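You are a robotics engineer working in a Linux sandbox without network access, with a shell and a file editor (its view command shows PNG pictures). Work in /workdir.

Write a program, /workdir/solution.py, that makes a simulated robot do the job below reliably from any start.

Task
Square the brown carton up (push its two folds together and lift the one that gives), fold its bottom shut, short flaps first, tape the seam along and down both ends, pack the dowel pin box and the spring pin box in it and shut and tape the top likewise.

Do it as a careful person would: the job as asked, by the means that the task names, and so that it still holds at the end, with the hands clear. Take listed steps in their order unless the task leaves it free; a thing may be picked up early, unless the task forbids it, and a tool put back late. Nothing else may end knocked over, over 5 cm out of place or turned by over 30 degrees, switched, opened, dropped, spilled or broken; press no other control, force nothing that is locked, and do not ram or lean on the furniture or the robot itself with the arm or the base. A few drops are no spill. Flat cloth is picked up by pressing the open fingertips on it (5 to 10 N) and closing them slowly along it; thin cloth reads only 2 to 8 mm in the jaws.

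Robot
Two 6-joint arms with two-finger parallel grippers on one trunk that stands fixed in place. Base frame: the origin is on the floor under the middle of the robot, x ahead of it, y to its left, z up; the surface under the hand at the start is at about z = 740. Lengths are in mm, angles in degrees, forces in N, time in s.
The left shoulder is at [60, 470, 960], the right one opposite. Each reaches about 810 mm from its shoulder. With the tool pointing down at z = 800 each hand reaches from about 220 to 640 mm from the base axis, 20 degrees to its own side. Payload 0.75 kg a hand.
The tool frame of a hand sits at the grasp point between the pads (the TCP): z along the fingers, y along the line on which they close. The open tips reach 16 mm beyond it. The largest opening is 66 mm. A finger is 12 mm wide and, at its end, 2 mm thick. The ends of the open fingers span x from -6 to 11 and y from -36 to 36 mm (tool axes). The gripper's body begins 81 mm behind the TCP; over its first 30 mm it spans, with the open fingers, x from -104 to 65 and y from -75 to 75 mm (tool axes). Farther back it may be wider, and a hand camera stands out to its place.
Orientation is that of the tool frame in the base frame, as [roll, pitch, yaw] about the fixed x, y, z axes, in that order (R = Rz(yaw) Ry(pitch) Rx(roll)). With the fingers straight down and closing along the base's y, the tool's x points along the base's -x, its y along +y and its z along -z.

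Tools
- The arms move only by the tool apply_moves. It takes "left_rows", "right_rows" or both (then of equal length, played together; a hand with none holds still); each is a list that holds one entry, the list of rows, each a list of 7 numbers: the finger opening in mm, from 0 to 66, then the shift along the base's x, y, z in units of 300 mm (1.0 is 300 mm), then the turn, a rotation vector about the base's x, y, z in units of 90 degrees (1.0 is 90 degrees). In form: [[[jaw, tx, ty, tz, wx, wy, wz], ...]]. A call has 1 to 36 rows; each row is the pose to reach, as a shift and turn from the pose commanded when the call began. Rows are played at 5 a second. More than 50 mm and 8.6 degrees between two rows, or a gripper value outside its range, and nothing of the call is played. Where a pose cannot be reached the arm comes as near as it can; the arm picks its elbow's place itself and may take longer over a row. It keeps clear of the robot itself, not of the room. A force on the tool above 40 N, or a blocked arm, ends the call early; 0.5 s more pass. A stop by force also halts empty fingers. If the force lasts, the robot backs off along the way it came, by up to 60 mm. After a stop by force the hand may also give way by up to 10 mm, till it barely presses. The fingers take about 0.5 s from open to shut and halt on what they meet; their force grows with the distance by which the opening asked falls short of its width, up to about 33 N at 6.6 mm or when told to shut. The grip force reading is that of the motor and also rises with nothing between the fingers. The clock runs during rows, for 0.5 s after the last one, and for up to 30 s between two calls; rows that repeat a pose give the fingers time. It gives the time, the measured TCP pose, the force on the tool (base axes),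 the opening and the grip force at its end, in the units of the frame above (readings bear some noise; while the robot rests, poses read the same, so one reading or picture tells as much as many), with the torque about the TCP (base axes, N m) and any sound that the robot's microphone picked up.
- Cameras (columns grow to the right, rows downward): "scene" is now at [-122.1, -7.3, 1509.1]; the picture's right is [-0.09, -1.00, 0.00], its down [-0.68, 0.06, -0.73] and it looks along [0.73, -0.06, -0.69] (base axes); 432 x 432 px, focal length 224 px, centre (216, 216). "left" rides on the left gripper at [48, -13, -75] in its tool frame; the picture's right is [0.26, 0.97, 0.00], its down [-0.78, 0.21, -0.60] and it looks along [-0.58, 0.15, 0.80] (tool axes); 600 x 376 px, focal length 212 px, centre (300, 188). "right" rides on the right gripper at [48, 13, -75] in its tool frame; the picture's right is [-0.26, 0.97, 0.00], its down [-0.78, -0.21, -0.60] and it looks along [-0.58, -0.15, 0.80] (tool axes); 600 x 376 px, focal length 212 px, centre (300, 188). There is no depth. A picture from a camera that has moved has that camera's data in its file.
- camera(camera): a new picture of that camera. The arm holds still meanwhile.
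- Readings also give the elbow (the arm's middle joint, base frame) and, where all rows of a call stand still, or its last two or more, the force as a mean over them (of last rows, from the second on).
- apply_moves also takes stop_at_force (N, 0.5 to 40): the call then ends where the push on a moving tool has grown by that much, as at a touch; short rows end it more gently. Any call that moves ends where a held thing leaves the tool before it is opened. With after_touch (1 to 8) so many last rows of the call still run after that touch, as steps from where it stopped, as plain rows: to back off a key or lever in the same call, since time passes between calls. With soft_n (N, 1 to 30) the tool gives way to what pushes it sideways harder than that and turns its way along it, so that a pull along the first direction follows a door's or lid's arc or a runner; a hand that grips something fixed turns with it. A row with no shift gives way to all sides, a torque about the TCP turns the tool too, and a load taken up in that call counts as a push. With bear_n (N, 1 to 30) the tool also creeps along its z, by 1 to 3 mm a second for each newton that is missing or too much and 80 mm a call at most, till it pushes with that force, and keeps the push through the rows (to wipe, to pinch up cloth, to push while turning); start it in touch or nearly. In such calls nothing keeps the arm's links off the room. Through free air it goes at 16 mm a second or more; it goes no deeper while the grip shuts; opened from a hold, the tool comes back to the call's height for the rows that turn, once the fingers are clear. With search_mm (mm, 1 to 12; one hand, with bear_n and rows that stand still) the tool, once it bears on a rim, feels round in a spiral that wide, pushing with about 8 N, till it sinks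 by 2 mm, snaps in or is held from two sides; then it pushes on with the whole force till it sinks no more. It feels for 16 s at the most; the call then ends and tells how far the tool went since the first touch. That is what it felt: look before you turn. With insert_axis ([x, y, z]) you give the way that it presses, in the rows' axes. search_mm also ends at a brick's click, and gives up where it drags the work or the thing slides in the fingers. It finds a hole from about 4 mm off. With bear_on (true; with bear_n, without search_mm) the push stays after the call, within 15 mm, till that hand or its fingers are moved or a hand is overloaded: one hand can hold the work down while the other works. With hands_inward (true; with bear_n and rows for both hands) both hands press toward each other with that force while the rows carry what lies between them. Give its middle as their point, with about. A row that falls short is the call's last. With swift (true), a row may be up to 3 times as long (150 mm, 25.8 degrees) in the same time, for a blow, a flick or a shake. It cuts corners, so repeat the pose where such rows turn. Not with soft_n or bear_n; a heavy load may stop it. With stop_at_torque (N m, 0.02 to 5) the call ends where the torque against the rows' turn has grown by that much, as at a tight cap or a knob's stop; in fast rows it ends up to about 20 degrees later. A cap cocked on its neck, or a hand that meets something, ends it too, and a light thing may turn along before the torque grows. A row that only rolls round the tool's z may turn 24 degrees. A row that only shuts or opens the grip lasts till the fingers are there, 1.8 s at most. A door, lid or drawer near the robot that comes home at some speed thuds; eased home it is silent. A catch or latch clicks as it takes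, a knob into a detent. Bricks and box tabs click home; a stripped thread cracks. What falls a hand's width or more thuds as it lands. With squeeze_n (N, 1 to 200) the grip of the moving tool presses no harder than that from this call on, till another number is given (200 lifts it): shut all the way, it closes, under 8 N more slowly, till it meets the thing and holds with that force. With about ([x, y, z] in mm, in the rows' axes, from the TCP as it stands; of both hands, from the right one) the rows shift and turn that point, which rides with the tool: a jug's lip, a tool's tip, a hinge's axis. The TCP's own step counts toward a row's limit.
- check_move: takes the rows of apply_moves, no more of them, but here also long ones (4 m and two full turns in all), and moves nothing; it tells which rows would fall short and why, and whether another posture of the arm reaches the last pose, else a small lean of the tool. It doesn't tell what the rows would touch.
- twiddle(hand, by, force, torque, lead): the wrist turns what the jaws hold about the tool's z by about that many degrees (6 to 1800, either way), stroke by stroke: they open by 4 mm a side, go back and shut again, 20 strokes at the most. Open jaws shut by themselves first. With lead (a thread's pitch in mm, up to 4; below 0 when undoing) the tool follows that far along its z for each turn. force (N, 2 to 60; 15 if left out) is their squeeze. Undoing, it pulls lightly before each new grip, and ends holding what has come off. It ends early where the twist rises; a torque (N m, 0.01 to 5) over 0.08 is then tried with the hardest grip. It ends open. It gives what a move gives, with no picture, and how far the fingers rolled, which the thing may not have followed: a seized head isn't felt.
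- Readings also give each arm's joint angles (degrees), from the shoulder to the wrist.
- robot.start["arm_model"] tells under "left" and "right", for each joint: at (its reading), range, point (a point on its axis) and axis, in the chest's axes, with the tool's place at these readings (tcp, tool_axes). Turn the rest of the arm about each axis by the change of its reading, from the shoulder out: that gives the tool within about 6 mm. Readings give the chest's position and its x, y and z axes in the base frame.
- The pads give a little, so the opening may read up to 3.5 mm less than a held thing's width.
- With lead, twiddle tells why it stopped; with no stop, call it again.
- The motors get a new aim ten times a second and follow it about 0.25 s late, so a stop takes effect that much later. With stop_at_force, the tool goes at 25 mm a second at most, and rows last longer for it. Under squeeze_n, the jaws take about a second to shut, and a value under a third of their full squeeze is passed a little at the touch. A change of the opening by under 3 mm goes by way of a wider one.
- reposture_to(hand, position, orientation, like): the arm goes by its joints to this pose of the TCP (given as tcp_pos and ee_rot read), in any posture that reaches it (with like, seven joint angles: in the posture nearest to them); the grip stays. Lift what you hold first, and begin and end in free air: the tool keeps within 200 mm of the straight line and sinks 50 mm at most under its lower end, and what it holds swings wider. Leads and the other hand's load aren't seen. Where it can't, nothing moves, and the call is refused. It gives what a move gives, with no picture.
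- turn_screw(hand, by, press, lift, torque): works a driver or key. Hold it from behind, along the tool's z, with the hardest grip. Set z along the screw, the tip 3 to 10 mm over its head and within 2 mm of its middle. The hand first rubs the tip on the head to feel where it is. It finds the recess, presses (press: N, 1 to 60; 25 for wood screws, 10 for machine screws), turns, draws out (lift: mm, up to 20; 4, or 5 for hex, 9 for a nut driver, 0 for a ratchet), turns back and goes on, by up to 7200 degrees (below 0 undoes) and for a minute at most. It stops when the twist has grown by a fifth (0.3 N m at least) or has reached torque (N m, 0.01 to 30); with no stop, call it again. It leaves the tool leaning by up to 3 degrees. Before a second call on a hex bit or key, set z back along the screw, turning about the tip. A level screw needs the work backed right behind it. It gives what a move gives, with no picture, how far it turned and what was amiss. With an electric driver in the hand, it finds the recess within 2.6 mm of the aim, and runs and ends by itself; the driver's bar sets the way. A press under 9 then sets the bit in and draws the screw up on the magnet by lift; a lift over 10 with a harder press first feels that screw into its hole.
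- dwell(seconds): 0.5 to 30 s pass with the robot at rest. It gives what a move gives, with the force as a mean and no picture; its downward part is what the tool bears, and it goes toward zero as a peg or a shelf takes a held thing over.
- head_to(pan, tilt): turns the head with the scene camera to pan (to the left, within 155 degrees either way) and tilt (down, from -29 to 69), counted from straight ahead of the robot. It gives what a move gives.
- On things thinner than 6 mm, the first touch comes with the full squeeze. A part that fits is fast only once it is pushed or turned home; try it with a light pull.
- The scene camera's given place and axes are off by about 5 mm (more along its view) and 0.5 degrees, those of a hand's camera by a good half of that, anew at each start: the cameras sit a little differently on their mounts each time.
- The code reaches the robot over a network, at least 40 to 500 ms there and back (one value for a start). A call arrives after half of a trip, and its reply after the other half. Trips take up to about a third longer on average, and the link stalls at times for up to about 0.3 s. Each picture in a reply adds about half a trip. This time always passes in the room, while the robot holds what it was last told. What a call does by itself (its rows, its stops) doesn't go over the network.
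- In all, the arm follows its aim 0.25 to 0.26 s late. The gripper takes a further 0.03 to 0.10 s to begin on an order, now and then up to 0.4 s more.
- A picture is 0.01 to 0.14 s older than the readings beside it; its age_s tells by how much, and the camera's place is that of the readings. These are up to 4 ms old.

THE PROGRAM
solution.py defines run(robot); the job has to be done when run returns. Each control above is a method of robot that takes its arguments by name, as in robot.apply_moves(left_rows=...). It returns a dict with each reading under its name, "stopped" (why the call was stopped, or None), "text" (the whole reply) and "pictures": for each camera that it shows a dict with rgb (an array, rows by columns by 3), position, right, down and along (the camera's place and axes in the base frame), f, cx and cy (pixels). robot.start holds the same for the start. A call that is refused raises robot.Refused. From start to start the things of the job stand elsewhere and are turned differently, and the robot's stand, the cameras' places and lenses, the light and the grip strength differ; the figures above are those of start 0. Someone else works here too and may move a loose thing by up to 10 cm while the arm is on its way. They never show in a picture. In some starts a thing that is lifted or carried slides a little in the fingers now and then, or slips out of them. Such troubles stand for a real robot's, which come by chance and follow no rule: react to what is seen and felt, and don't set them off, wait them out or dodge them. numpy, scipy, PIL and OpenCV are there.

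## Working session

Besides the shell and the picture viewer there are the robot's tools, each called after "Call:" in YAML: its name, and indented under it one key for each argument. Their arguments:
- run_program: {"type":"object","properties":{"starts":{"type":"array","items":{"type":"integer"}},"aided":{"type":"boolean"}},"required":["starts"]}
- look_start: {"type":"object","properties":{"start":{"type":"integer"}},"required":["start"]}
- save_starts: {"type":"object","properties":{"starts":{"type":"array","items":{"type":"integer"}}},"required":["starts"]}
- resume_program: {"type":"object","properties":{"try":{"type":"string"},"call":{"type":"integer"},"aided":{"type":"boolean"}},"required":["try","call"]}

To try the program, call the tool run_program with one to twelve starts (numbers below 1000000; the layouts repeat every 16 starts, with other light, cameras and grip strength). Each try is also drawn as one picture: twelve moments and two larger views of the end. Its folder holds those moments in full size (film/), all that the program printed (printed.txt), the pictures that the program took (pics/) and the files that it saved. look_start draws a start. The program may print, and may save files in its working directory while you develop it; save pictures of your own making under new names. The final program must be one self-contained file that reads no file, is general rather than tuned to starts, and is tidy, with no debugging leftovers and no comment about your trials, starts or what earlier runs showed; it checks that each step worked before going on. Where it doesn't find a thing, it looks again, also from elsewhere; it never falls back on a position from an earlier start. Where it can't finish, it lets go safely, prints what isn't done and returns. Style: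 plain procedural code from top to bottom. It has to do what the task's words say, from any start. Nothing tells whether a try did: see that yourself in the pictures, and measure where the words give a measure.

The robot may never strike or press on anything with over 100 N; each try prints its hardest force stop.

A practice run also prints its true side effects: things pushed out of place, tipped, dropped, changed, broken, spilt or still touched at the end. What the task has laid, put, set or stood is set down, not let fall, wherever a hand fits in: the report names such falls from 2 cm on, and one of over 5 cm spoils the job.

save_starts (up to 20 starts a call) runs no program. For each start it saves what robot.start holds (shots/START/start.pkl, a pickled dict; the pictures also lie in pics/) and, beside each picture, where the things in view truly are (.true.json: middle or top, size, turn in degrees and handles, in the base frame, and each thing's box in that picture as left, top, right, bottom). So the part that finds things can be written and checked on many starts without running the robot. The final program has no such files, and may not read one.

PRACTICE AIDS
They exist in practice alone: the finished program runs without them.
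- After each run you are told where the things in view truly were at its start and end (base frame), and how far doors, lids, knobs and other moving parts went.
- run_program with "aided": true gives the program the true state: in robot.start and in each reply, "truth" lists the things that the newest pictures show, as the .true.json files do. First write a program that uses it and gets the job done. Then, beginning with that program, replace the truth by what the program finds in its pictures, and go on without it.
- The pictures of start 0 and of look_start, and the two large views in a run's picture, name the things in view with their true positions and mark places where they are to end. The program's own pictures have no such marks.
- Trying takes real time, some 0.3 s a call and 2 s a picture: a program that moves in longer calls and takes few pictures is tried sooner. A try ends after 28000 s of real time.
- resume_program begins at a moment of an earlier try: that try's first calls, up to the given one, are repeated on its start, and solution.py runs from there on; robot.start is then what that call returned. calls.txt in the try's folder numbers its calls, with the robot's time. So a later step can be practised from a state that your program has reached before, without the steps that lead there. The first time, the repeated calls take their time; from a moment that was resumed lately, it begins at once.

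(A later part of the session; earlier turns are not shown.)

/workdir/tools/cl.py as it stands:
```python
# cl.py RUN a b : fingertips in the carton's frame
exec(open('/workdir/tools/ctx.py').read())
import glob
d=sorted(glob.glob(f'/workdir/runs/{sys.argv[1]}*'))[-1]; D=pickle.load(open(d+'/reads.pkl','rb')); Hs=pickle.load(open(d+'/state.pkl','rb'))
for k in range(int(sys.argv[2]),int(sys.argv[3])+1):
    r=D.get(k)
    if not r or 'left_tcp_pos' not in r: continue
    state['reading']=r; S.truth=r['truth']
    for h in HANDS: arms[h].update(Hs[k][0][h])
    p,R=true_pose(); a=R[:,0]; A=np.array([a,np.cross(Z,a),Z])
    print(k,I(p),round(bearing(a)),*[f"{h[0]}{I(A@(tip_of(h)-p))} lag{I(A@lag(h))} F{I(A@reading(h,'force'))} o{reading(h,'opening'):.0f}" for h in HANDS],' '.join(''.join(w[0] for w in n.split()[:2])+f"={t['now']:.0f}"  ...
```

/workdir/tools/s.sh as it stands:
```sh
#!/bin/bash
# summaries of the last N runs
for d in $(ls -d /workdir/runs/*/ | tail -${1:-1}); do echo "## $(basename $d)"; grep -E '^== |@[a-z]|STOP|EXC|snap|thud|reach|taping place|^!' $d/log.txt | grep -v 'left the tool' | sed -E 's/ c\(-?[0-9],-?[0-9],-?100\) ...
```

```bash
cd /workdir; cat exp/dev.py exp/steps.py exp/m1.py; cat tools/b.sh tools/s2.sh; ls runs | tail -30; ls tools
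```

```text
import pickle, os, copy
np.set_printoptions(precision=1, suppress=True, linewidth=200)
class S: pass
_LOG=open('log.txt','w') if __name__!='offline' else None
if _LOG:
    def print(*a): _LOG.write(' '.join(str(x) for x in a)+'\n'); _LOG.flush()
V={}
def I(v): return '('+','.join(str(int(round(x))) for x in v)+')'
def upd(r):
    if 'truth' in r:
        new={t['name'].replace('brown carton ',''):t for t in r['truth']}; anyc=any('carton' in t['name'] for t in new.values())
        S.truth={**{k:t for k,t in S.truth.items() if not(anyc and 'carton' in t['name'])},**new}
def mark(): S.hist[S.call]=copy.deepcopy((arms,V))
_call=call; _play=play
def call(name,**a):
    r=_call(name,**a); S.call+=1; upd(r); mark()
    S.reads[S.call]=dict({k:v for k,v in r.items() if k not in('pictures','truth','text')},truth=S.truth)
    odd=[f'{k}: {v}' for k,v in r.items() if not k.startswith(('left_','right_','left joints','right joints','chest','head','time','truth','pictures','text','stop','taken'))]
    if odd: print('   '+' '.join(o[:110] for o in odd if 'stops so far' not in o).replace('heard: ','~'))
    if r.get('stopped'): print(f'   [{S.call}] STOP',r['stopped'][:90])
    return r
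def play(*a,**k):
    ok=_play(*a,**k); mark(); return ok
def pic(c,tag=None):
    P=call('camera',camera=c)['pictures'][c]
    if tag: cv2.imwrite(f'{len(S.rec):02d}_{tag}_{c}.png',P['rgb'][:,:,::-1])
    S.rec.append(dict(tag=tag,cam=c,pic=P,truth=S.truth,last={k:v for k,v in state['reading'].items() if k not in('pictures','truth','text')}))
    return P
def st(tag='',hands=HANDS):
    s=f"[{S.call}] {tag}:"
    for h in hands:
        p,R=pose_of(h); o=float(reading(h,'opening'))
        s+=f" {h[0].upper()} {I(p)} d{I(p-goal_of(h)[0])} F{I(reading(h,'force'))}"+(f" o{o}" if abs(o-arms[h]['jaw'])>1 else '')
    print(s)
def cart():
    T=S.truth; th=[T[n]['now'] if n!='back wall' else 180-T[n]['now'] for n in('left wall','right wall','back wall') if n in T]
    th=np.mean(th) if th else 90; d=vec(-cos(th),sin(th),0); n=vec(sin(th),cos(th),0)
    L0,R0=vec(100,0,0),vec(-100,0,0)
    W={'front':vec(0,-1.75,0),'right':R0+70*d-1.75*n,'left':L0+70*d+1.75*n,'back':140*d+vec(0,1.75,0)}
    P={'right':R0,'back':R0+140*d,'left':L0+140*d}; M=[];O=[]
    for w,c in W.items():
        k='brown carton' if w=='front' else w+' wall'
        if k in T:
            M.append(c);O.append(T[k]['centre'])
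            if w in P: M.append(P[w]);O.append(T[k]['pivot'])
        for e,s in(('top',1),('bottom',-1)):
            k=f'{w} {e} flap'
            if k in T: M.append(c+Z*s*(50.5 if w in('front','back') else 46.5));O.append(T[k]['pivot'])
    if len(M)<3 or np.linalg.matrix_rank(np.array(M)-np.mean(M,0),tol=1)<2:
        t=T['brown carton']; a=heading(t['yaw']+180); p=vec(*t['centre']); print('     (front wall only)',t)
        up=0 if p[2]<760 else 1 if p[2]<830 else -1
        c=up*Z if up else np.cross(a,Z); R=np.column_stack([a,np.cross(c,a),c]); return p+71.75*R[:,1]*(1 if up==0 else V.get('fs',1)),R,th
    M=np.array(M);O=np.array(O,float)
    R=Rotation.align_vectors(O-O.mean(0),M-M.mean(0))[0].as_matrix()
    return O.mean(0)+R@(70*d-M.mean(0)),R,th
def cs(tag=''):
    try: p,R,th=cart()
    except Exception: print('     no carton'); return
    fl=' '.join(''.join(w[0] for w in n.split()[:2])+f"={t['now']:.0f}" for n,t in sorted(S.truth.items()) if 'flap' in n and abs(t['now'])>1.5)
    print(f'     {tag} C{I(p)} a{I(100*R[:,0])} c{I(100*R[:,2])} th{th:.0f} {fl}')
def tr(*names):
    print('      ',' '.join(f"{n[-7:]}:"+I(t.get('centre',t.get('top')))+''.join(f" {k}{t[k]:.0f}" for k in('yaw','tilt') if k in t) for n,t in S.truth.items() if n in names))
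def run(robot):
    S.hist={}; S.reads={}; S.call=0; S.rec=[]; S.truth={}
    state['robot']=robot; state['reading']=robot.start; upd(robot.start)
    if RESUME:
        S.call=RESUME[1]; f=f'/workdir/{RESUME[0]}/state.pkl'
        if os.path.exists(f): S.hist=pickle.load(open(f,'rb'))
    saved=S.hist.get(S.call)
    if 'left_tcp_pos' not in robot.start: call('dwell',seconds=0.5)
    if saved and len(saved)==2:
        for h in HANDS: arms[h].update(saved[0][h])
        V.update(saved[1])
    else:
        for h in HANDS:
            adopt(h); arms[h]['jaw']=float(np.clip(reading(h,'opening'),0,66))
    try: main()
    except Exception:
        import traceback; print('EXC',' | '.join(f'{f.name}:{f.line[:60]}' for f in traceback.extract_tb(__import__('sys').exc_info()[2])[-3:]),traceback.format_exc().splitlines()[-1])
    finally:
        mark(); pickle.dump(S.rec,open('rec.pkl','wb')); pickle.dump(S.hist,open('state.pkl','wb')); pickle.dump(S.reads,open('reads.pkl','wb'))
def cam_axes(h):
    s=SIDE[h]; C=np.array([[0.26*s,0.97,0],[-0.78,0.21*s,-0.60],[-0.58,0.15*s,0.80]]).T
    U,_,W=np.linalg.svd(C); return vec(48,-13*s,-75),U@W
def viewpose(h,eye,target,down,up=25):
    c,C=cam_axes(h); W=frame(target-eye,down)@rx(-up); R=W@C.T
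    return eye-R@c,R

def best_view(h,eye,tg,up=22):
    d=unit(tg-eye); e=unit(np.cross(d,[0.3,0.2,1]))
    return max((viewpose(h,eye,tg,turn(d,k)@e,up) for k in range(0,360,15)),key=lambda P:min(room(h,[P]),25)+0.3*min(P[0][2]-820,40))
def gun_true():
    g=S.truth.get('red tape gun')
    if not g or 'handles' not in g: return None
    C=np.array(g['centre'],float); H=np.array(g['handles'][0],float); gy=-pose_of('left')[1][:,1]
    gx=unit(C-H-20*gy); G0=np.column_stack([gx,unit(gy-gx*(gx@gy)),unit(np.cross(gx,gy))])
    f=lambda w:(lambda G:np.r_[G@vec(93,20,0)-(C-H),(np.degrees(np.arccos(G[2,2]))-g['tilt'])*2,5*(G[:,1]-gy)])(matrix(w)@G0)
    G=matrix(least_squares(f,np.zeros(3)).x)@G0
    return H+G@vec(236,-26,0),G
def true_pose():
    p,R,th=cart(); R=R if R[0,0]+R[1,0]>0 else R@rz(180)
    return p,R
def true_stance():
    p,R=true_pose(); return stance(p[0],p[1],bearing(R[:,0]),int(round(R[2,2])))
def true_flat():
    t=S.truth['inside']; R=rz(t['yaw']+90); return vec(*t['top'][:2],750)+R@vec(45,-70,0),R
def wall(): return cart()[2]
def gs(carton,tag,hold):
    r=gun_true(); p,R=felt('left'); t=carton[1][:,0]; A=np.array([t,np.cross(Z,t),Z]); c=cart()[0]+TOP*Z
    ro,G=r
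    print(f"[{S.call}] {tag} felt{I(A@(p+R@hold[0]-carton[0]-TOP*Z))} true{I(A@(ro-c))} al{np.degrees(np.arctan2(-G[2,0],-G[:,0]@t)):.0f} gz{I(np.degrees([G[:,2]@t,G[2,2]]))}")
def true_gun():
    g=S.truth['red tape gun']; R=rz(g['yaw']-2); return vec(*g['handles'][0]),R
def true_box(n):
    t=S.truth[n+' pin box']; return vec(*t['centre'][:2],BOX_TOP),rz(t['yaw'])
def look(tag=None):
    pic('scene',tag); call('dwell',seconds=.5); cs('@'+(tag or ''))

def dbg_carry(k,pose,n):
    p,R,th=cart(); R=R if R[:,0]@pose[1][:,0]>0 else R@rz(180); a=pose[1][:,0]
    F=(reading('left','force')-reading('right','force'))@a/2
    S.line=(S.line if k else '   ')+f" [{k} F{F:.0f} g{(tip_of('left')-tip_of('right'))@a:.0f} th{th:.0f} w{I(np.degrees(rotvec(R@pose[1].T)))}]"*(k%3==0 or k==n-1)
    if k==n-1 or (tip_of('left')-tip_of('right'))@a<190: print(S.line,I(p-pose[0]))

def hang_true():
    ro,G=gun_true(); p,R=felt('left'); return I(R.T@(ro-p))+I(np.degrees(rotvec(R.T@G@GUN_HOLD[1].T)))
def see_hold():
    ro,G=gun_true(); p,R=felt('left'); print('   hold',hang_true()); return R.T@(ro-p),R.T@G

def see_ends():
    c=true_stance(); t=c[1][:,0]; top=c[0]+TOP*Z
    for h,k in(('left',1),('right',-1)):
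        P=best_view(h,top+k*t*215+Z*(45 if k>0 else 75)+(k<0)*np.cross(t,Z)*60,top+k*t*100-Z*25)
        try:
            come_over({h:P}); move(**{h:P}); pic(h,'end'); park(h)
        except Trouble as e: print(e)
def stage(k,name):
    if V.get('stage',0)>k or k>STOP: return False
    V['stage']=k; mark(); print(f'== {k} {name} @{S.call}'); return True
STOP=99
def to_taping(up,squeeze):
    target=taping_place(up); want=bearing(target[1][:,0]); off=0
    for k in range(2):
        slew(true_stance(),(target[0],rz(off)@target[1]),squeeze); look('slewed')
        off=want-bearing(true_stance()[1][:,0])
        if abs(off)<6 and np.linalg.norm(true_stance()[0]-target[0])<20: break
def main():
    if RESUME: look('resume')
    if stage(0,'slide'):
        call('head_to',pan=5,tilt=52); park(); look('start'); V['home']=V['gun']=gun=true_gun()
        if gun[0][1]<150:
            take_gun(gun); V['gun']=gun=vec(455,159,769),np.eye(3); put_gun(V['gun']); look('gun'); tr('red tape gun')
        y=min(gun[0][1]-180,50)-170
        x=min([345]+[(b[0]+BOX_OUTLINE@b[1].T)[:,0].min()-130 for b in map(true_box,('dowel','spring')) if abs(b[0][1]-y)<220]); spot=vec(max(x,300),y,FLAT_TOP),np.eye(3)
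        for _ in range(3):
            f=true_flat(); print(I(f[0]),round(bearing(f[1][:,0])))
            if np.abs(f[0]-spot[0]).max()<15 and angle(f[1])<8: break
            slide_flat(f,spot); look('flat')
    y=-45
    if stage(1,'square'): 
        for a in((20,2),(25,1.5),(25,2.6),(20,2)):
            square_up(true_flat(),*a); look('tube')
            if wall()>45: break
    if stage(2,'down'): stand_up(true_stance(),stance(340,y,88,-1)); look('down')
    if stage(3,'short'): fold_short_flaps(true_stance()); look('short')
    if stage(4,'long'): fold_long_flaps(true_stance(),False); look('long')
    if stage(5,'slew'): to_taping(-1,4)
    if stage(6,'tape'): hold_flaps(true_stance()); look('held'); take_gun(true_gun()); tape_seam(true_stance()); put_gun(V['gun']); look('taped'); tr('red tape gun')
    if stage(7,'slew'): slew(true_stance(),stance(345,y,88,-1)); look('back')
    if stage(8,'lie'): lay_down(true_stance(),stance(365,y,90,0)); look('lying')
    if stage(9,'up'): stand_up(true_stance(),stance(326,y+15,87,1)); look('up')
    if stage(10,'spread'): spread_flaps(true_stance()); look('spread')
    for k in range(2):
        if stage(11+k,'box'):
            for _ in range(4):
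                c=true_stance(); todo=[n for n in('dowel','spring') if np.linalg.norm((true_box(n)[0]-c[0])[:2])>90]
                fixed=gun_blocks(true_gun())+open_carton_blocks(c)
                (w,h,spot,back,free),n=max(((plan_fetch(true_box(n),fixed+[box_block(true_box(o)) for o in todo if o!=n]),n) for n in todo),key=lambda o:o[0][0])
                b=true_box(n); print('! ',n,I(b[0][:2]),h[0],I(spot[:2]),round(free))
                if np.linalg.norm(spot-b[0])<1: break
                rake(h,b[0],spot); look()
            if k==0: V['slot']=SIDE[h]
            pack(h,b,back,c,V['slot']*(1-2*k)); look('packed'); c=true_stance(); print('! in',[I((true_box(n)[0]-c[0])@c[1][:,:2])+str(S.truth[n+' pin box']['centre'][2]) for n in('dowel','spring')])
    if stage(13,'short'): fold_short_flaps(true_stance()); look('short')
    if stage(14,'long'): fold_long_flaps(true_stance(),True); look('long')
    if stage(15,'slew'): to_taping(1,7)
    if stage(16,'tape'): hold_flaps(true_stance()); look('held'); take_gun(true_gun()); tape_seam(true_stance()); put_gun(V['gun']); look('taped'); tr('red tape gun')
    if stage(17,'end'):
        if np.linalg.norm(V['gun'][0]-V['home'][0])>1:
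            slew(true_stance(),stance(345,-95,88,1),7); look('away'); take_gun(true_gun()); put_gun(V['home']); look('home')
        see_ends()
#!/bin/bash
# build: b.sh eN [try call]
cd /workdir
if [ -n "$2" ]; then R="('$2',$3)"; else R=None; fi
(cat exp/core.py; echo "RESUME=$R"; cat exp/dev.py exp/steps.py exp/job.py exp/$1.py) > solution.py
python -m py_compile solution.py
#!/bin/bash
/workdir/tools/s.sh $1 | sed -E 's/! (spring|dowel) \([-0-9,]+\) [lr] \([-0-9,]+\) [0-9]+//g; s/ bt=-[56][0-9] ft=-[12][0-9]( lt=-[12][0-9] rt=-[12][0-9])?//g; s/ (bb|bt)=(4[0-9]|5[0-3]) (fb|ft)=5[0-3]//g; s/ c\([-0-9,]+\)//g; s/ a\((-?[0-9]+),[-0-9,]+\)/\1/g; s/C\(([0-9]+),(-?[0-9]+),[0-9]+\)/\1,\2:/g; s/ ! in \[[^]]*\]//g; s/EXC [^|]*\|[^|]*\|[^|]*Trouble/EXC/; s/ +/ /g'
082_start1
082_start10
082_start12
082_start15
082_start3
082_start9
083_start1
083_start10
083_start12
083_start15
083_start3
083_start9
084_start1
084_start10
084_start12
084_start15
084_start7
084_start9
085_start10
085_start12
085_start15
085_start6
085_start7
085_start8
086_start10
086_start12
086_start15
086_start6
086_start7
086_start8
a1.py
a2.py
a3.py
b.sh
cl.py
clampdump.py
ctx.py
dry.py
force.py
g.py
handshape.py
lag.py
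lag2.py
lag3.py
lag4.py
lag5.py
lat.sh
layouts.py
mont.py
moved.py
off.py
p.sh
plot.py
q.sh
rd.py
rect.py
s.sh
s2.sh
sq.py
sq2.py
stiff.py
t1.py
t2.py
t3.py
t4.py
t5.py
t6.py
t7.py
ts.py
u.py
zoom.py
```

```bash
cd /workdir; ls runs/086_start12 | head -80; cat tools/ctx.py tools/zoom.py tools/mont.py; ls shots/0 shots/0/pics; cat shots/0/pics/*scene*.true.json | head -c 3000
```

```text
00_start_scene.png
01_flat_scene.png
02_tube_scene.png
03_down_scene.png
04_short_scene.png
05_long_scene.png
06_slewed_scene.png
07_held_scene.png
08_gun_left.png
09_wait_scene.png
10_wait_scene.png
11_taped_scene.png
12_back_scene.png
13_lying_scene.png
14_up_scene.png
15_spread_scene.png
16_pre_left.png
17_enter_left.png
18_packed_scene.png
20_pre_left.png
21_enter_left.png
22_packed_scene.png
23_short_scene.png
24_long_scene.png
25_slewed_scene.png
26_held_scene.png
27_gun_left.png
28_wait_scene.png
29_wait_scene.png
30_taped_scene.png
31_end_left.png
32_end_right.png
calls.txt
film
film.png
log.txt
pics
printed.txt
reads.pkl
rec.pkl
solution.py
state.pkl
import sys
__name__='offline'
exec(open('/workdir/exp/core.py').read()); RESUME=None
exec(open('/workdir/exp/dev.py').read()); exec(open('/workdir/exp/steps.py').read()); exec(open('/workdir/exp/job.py').read())
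def load(run,call=None):
    h=pickle.load(open(f'/workdir/runs/{run}/state.pkl','rb')); k=call or max(h)
    for x in HANDS: arms[x].update(h[k][0][x])
    V.update(h[k][1]); return k
import sys,cv2,numpy as np,glob
# zoom.py run x0 y0 w h scale cols [pattern]
d=sys.argv[1] if sys.argv[1]!='-' else sorted(glob.glob('/workdir/runs/*/'))[-1]
x,y,w,h,s,c=[int(a) for a in sys.argv[2:8]]
F=sorted(glob.glob(d+'/'+(sys.argv[8] if len(sys.argv)>8 else '[0-9]*_scene.png'))); I=[]
for f in F:
    a=cv2.resize(cv2.imread(f)[y:y+h,x:x+w],None,fx=s,fy=s,interpolation=cv2.INTER_CUBIC); cv2.putText(a,f.split('/')[-1][:-4],(2,14),0,.5,(0,255,255)); I.append(a)
I+=[I[0]*0]*(-len(I)%c)
cv2.imwrite('/workdir/view/a.png',np.vstack([np.hstack(I[i:i+c]) for i in range(0,len(I),c)]))
import sys, numpy as np, cv2
def mont(files, cols, scale=1.0, out='view/m.png', labels=None, crop=None):
    ims=[]
    for i,f in enumerate(files):
        im=cv2.imread(f) if isinstance(f,str) else f
        if crop: im=im[crop[1]:crop[3],crop[0]:crop[2]]
        im=cv2.resize(im,None,fx=scale,fy=scale,interpolation=cv2.INTER_CUBIC if scale>1 else cv2.INTER_AREA)
        if labels: cv2.putText(im,str(labels[i]),(4,16),0,0.5,(0,255,255),1)
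        ims.append(im)
    h=max(i.shape[0] for i in ims); w=max(i.shape[1] for i in ims)
    rows=(len(ims)+cols-1)//cols
    M=np.zeros((rows*h,cols*w,3),np.uint8)
    for k,im in enumerate(ims):
        M[k//cols*h:k//cols*h+im.shape[0],k%cols*w:k%cols*w+im.shape[1]]=im
    cv2.imwrite(out,M)
if __name__=='__main__':
    import os
    mont(sys.argv[4:],int(sys.argv[2]),float(sys.argv[3]),sys.argv[1],labels=[os.path.basename(f) for f in sys.argv[4:]])
shots/0:
pics
start.pkl

shots/0/pics:
000_left.json
000_left.png
000_left.true.json
000_right.json
000_right.png
000_right.true.json
000_scene.json
000_scene.png
000_scene.true.json
{"time_s": 0.0, "things": [{"name": "dowel pin box", "centre": [597.0, 88.0, 757.0], "size": [110.0, 45.0, 34.0], "yaw": 96.0, "tilt": 0, "foot_top_z": [740.0, 774.0], "box": [170, 223, 195, 238]}, {"name": "brown carton inside", "top": [357.0, -32.0, 813.0], "size": [188.0, 128.0], "yaw": -101.0}, {"name": "spring pin box", "centre": [580.0, -133.0, 757.0], "size": [110.0, 45.0, 34.0], "yaw": 153.0, "tilt": 0, "foot_top_z": [740.0, 774.0], "box": [221, 219, 239, 242]}, {"name": "brown carton back wall", "centre": [374.0, -177.0, 751.0], "moves": "turns", "axis": [-0.98, 0.19, 0.0], "pivot": [355.0, -276.0, 749.0], "now": 178.0, "shut_open": [90.0, 0.0], "box": [222, 255, 275, 282]}, {"name": "brown carton back top flap", "centre": [459.0, -194.0, 751.0], "handles": [[486.0, -199.0, 751.0]], "moves": "turns", "axis": [0.19, 0.98, 0.0], "pivot": [424.0, -187.0, 751.0], "now": 0.0, "shut_open": [90.0, 0.0], "box": [225, 242, 272, 259]}, {"name": "brown carton back bottom flap", "centre": [289.0, -161.0, 751.0], "handles": [[257.0, -188.0, 751.0]], "moves": "turns", "axis": [-0.19, -0.98, 0.0], "pivot": [325.0, -168.0, 751.0], "now": 0.0, "shut_open":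 [90.0, 0.0], "box": [221, 277, 276, 299]}, {"name": "red tape gun", "centre": [415.0, 239.0, 769.0], "size": [307.0, 125.0, 58.0], "yaw": 2.0, "tilt": 0, "foot_top_z": [740.0, 798.0], "handles": [[322.0, 219.0, 769.0]], "box": [125, 231, 161, 303]}, {"name": "brown carton left bottom flap", "centre": [326.0, 5.0, 748.0], "handles": [[295.0, -12.0, 749.0]], "moves": "turns", "axis": [-0.19, -0.98, 0.03], "pivot": [361.0, -2.0, 748.0], "now": 0.0, "shut_open": [90.0, 0.0], "box": [184, 274, 221, 293]}, {"name": "brown carton left wall", "centre": [407.0, -10.0, 748.0], "moves": "turns", "axis": [-0.98, 0.19, 0.0], "pivot": [393.0, -79.0, 749.0], "now": 2.0, "shut_open": [90.0, 0.0], "box": [186, 254, 224, 276]}, {"name": "brown carton front bottom flap", "centre": [316.0, -24.0, 742.0], "handles": [[295.0, 13.0, 742.0]], "moves": "turns", "axis": [0.19, 0.98, 0.0], "pivot": [351.0, -30.0, 742.0], "now": 0.0, "shut_open": [90.0, 0.0], "box": [184, 278, 236, 297]}, {"name": "brown carton front top flap", "centre": [486.0, -56.0, 742.0], "handles": [[512.0, -62.0, 742.0]], "moves": "turns", "axis": [-0.19, -0.98, 0.0], "pivot": [451.0, -50.0, 742.0], "now": 0.0, "shut_open": [90.0, 0.0]}, {"name": "brown carton left top flap", "centre": [487.0, -26.0, 748.0], "handles": [[514.0, -31.0, 748.0]], "moves": "turns", "axis": [0.19, 0.98, -0.03], "pivot": [452.0, -19.0, 748.0], "now": 0.0, "shut_open": [90.0, 0.0], "box": [192, 241, 225, 256]}]}
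```

```bash
cd /workdir; python tools/zoom.py runs/086_start12 90 150 260 200 2 4 '[01]*_scene.png'; python tools/cl.py 086_start10 473 500 2>&1 | head -40
```

```text
473 (327,-9,792) 96 l(283,-269,350) lag(0,0,-2) F(5,11,-7) o0 r(-213,-38,305) lag(1,-2,2) F(3,-11,5) o0 
474 (327,-9,792) 96 l(283,-270,350) lag(-1,0,-2) F(2,5,-2) o66 r(-214,-38,305) lag(1,-3,1) F(3,-11,5) o66 
475 (327,-9,792) 96 l(234,-200,321) lag(-1,2,-3) F(-3,-6,4) o66 r(-214,-38,305) lag(2,-3,1) F(3,-10,4) o66 
476 (327,-9,792) 96 l(233,-199,320) lag(-1,1,-2) F(-2,-5,1) o66 r(-238,-111,309) lag(2,-2,-1) F(-2,7,-5) o66 
477 (327,-9,792) 96 l(129,2,203) lag(-1,-2,0) F(0,-1,4) o66 r(-130,0,203) lag(2,0,0) F(0,-1,5) o66 
478 (327,-9,792) 96 l(129,0,29) lag(0,0,-1) F(-2,-3,4) o66 r(-129,1,29) lag(0,-1,-1) F(1,-2,4) o66 
479 (327,-9,792) 96 l(106,-1,24) lag(-9,1,3) F(15,7,2) o66 r(-106,-3,27) lag(9,3,0) F(-11,8,4) o66 
480 (327,-9,792) 96 l(106,-1,25) lag(-9,1,3) F(17,6,2) o66 r(-106,-3,26) lag(9,3,1) F(-12,6,3) o66 
481 (327,-9,792) 96 l(105,-1,25) lag(-9,1,3) F(14,4,-1) o66 r(-105,-4,26) lag(9,4,1) F(-10,0,3) o66 
482 (327,-9,792) 96 l(105,1,26) lag(-8,0,3) F(8,1,-3) o66 r(-105,-3,26) lag(8,3,3) F(-3,-10,-4) o66 
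483 (323,-8,792) 91 l(107,-7,32) lag(-8,-1,-3) F(14,10,2) o66 r(-104,4,27) lag(9,-3,2) F(0,-10,-6) o66 
484 (319,-4,792) 83 l(107,-12,31) lag(-9,0,-2) F(13,10,2) o66 r(-104,1,29) lag(9,-3,0) F(3,-9,-5) o66 
485 (316,2,792) 75 l(107,-15,31) lag(-9,0,-2) F(11,12,2) o66 r(-103,-3,28) lag(8,-2,1) F(3,-6,-5) o66 
486 (310,7,792) 67 l(107,-21,30) lag(-8,0,-1) F(8,14,2) o66 r(-102,-8,29) lag(8,-2,0) F(4,-2,-6) o66 
487 (306,16,792) 59 l(107,-25,30) lag(-9,0,-1) F(6,14,1) o66 r(-102,-17,31) lag(7,0,-2) F(-16,-3,2) o66 
488 (305,25,792) 50 l(107,-28,29) lag(-9,-1,-1) F(4,14,1) o66 r(-103,-21,29) lag(8,0,-1) F(-16,-5,3) o66 
489 (305,26,792) 50 l(107,-29,29) lag(-9,0,-1) F(3,15,1) o66 r(-104,-21,29) lag(8,-1,-1) F(-14,-5,3) o66 
490 (306,26,792) 50 l(107,-29,29) lag(-9,0,-1) F(3,14,0) o66 r(-104,-21,29) lag(8,-1,-1) F(-12,-2,5) o66 
491 (305,25,792) 50 l(107,-27,28) lag(-2,-1,0) F(1,14,0) o66 r(-108,-21,29) lag(5,0,-2) F(11,4,-4) o66 
492 (305,25,792) 50 l(130,-28,28) lag(0,-1,-1) F(-2,16,1) o66 r(-128,-21,26) lag(0,0,1) F(11,3,-5) o66 
493 (305,25,792) 50 l(131,-28,203) lag(-1,-1,1) F(0,2,-6) o66 r(-128,-20,203) lag(1,-1,1) F(1,0,-5) o66 
494 (306,25,792) 50 l(207,111,287) lag(1,-1,0) F(4,-12,5) o66 r(-120,-415,324) lag(2,-1,-1) F(-7,5,-3) o66 
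496 (306,25,792) 50 l(207,111,287) lag(1,-1,1) F(3,-12,5) o66 r(-119,-415,325) lag(1,-1,-2) F(-5,2,-2) o66 
497 (306,25,792) 50 l(207,111,287) lag(1,-1,1) F(4,-10,4) o66 r(-119,-415,325) lag(1,-1,-2) F(-5,2,-1) o66 
498 (306,25,792) 50 l(214,92,287) lag(0,-1,1) F(0,-1,0) o66 r(-119,-415,325) lag(1,-1,-2) F(-4,2,0) o66 
499 (306,25,792) 50 l(214,92,287) lag(0,0,1) F(-1,-2,0) o66 r(-121,-416,324) lag(1,-1,-2) F(-2,1,-3) o66 
500 (305,25,792) 50 l(129,-1,204) lag(0,1,0) F(-1,15,-5) o66 r(-129,-3,205) lag(1,3,-1) F(-9,-5,-2) o66 
```

View /workdir/view/a.png

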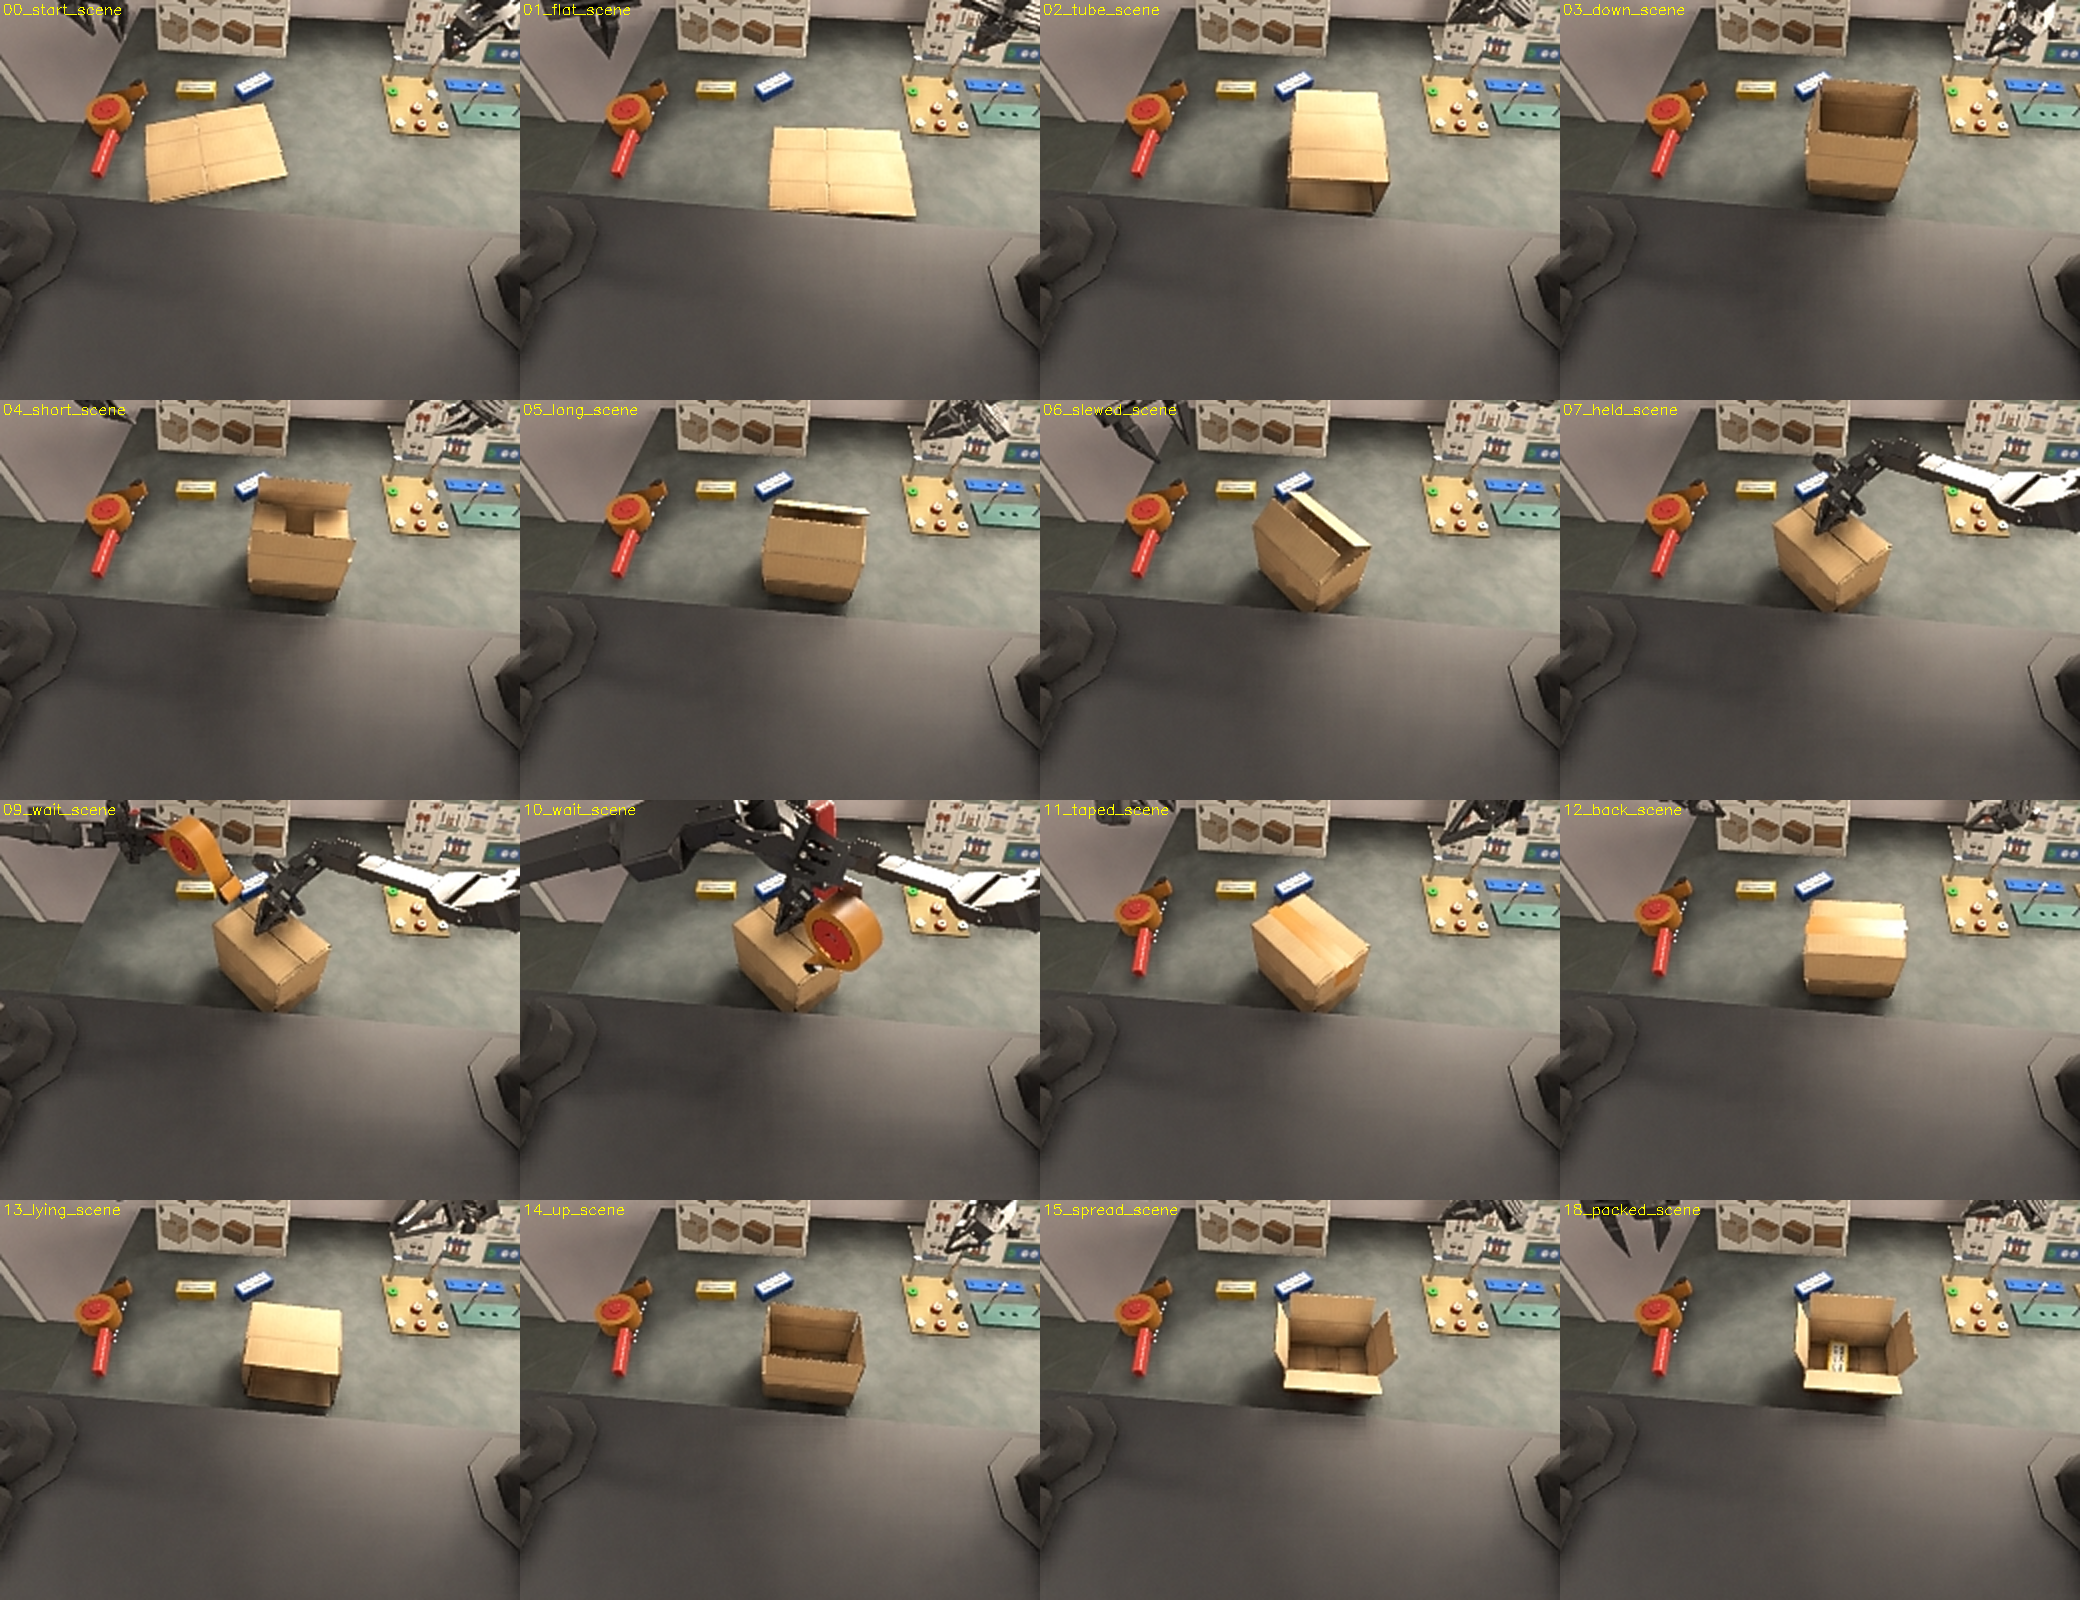

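Call:
save_starts:
  starts: [100,101,102,103,104,105,106,107,108,109,110,111,112,113,114,115,116,117,118,119]

```text
shots/100: start.pkl, pics/000_scene.true.json, pics/000_right.true.json, pics/000_left.true.json
shots/101: start.pkl, pics/000_scene.true.json, pics/000_right.true.json, pics/000_left.true.json
shots/102: start.pkl, pics/000_scene.true.json, pics/000_right.true.json, pics/000_left.true.json
shots/103: start.pkl, pics/000_scene.true.json, pics/000_right.true.json, pics/000_left.true.json
shots/104: start.pkl, pics/000_scene.true.json, pics/000_right.true.json, pics/000_left.true.json
shots/105: start.pkl, pics/000_scene.true.json, pics/000_right.true.json, pics/000_left.true.json
shots/106: start.pkl, pics/000_scene.true.json, pics/000_right.true.json, pics/000_left.true.json
shots/107: start.pkl, pics/000_scene.true.json, pics/000_right.true.json, pics/000_left.true.json
shots/108: start.pkl, pics/000_scene.true.json, pics/000_right.true.json, pics/000_left.true.json
shots/109: start.pkl, pics/000_scene.true.json, pics/000_right.true.json, pics/000_left.true.json
shots/110: start.pkl, pics/000_scene.true.json, pics/000_right.true.json, pics/000_left.true.json
shots/111: start.pkl, pics/000_scene.true.json, pics/000_right.true.json, pics/000_left.true.json
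shots/112: start.pkl, pics/000_scene.true.json, pics/000_right.true.json, pics/000_left.true.json
shots/113: start.pkl, pics/000_scene.true.json, pics/000_right.true.json, pics/000_left.true.json
shots/114: start.pkl, pics/000_scene.true.json, pics/000_right.true.json, pics/000_left.true.json
shots/115: start.pkl, pics/000_scene.true.json, pics/000_right.true.json, pics/000_left.true.json
shots/116: start.pkl, pics/000_scene.true.json, pics/000_right.true.json, pics/000_left.true.json
shots/117: start.pkl, pics/000_scene.true.json, pics/000_right.true.json, pics/000_left.true.json
shots/118: start.pkl, pics/000_scene.true.json, pics/000_right.true.json, pics/000_left.true.json
shots/119: start.pkl, pics/000_scene.true.json, pics/000_right.true.json, pics/000_left.true.json
```

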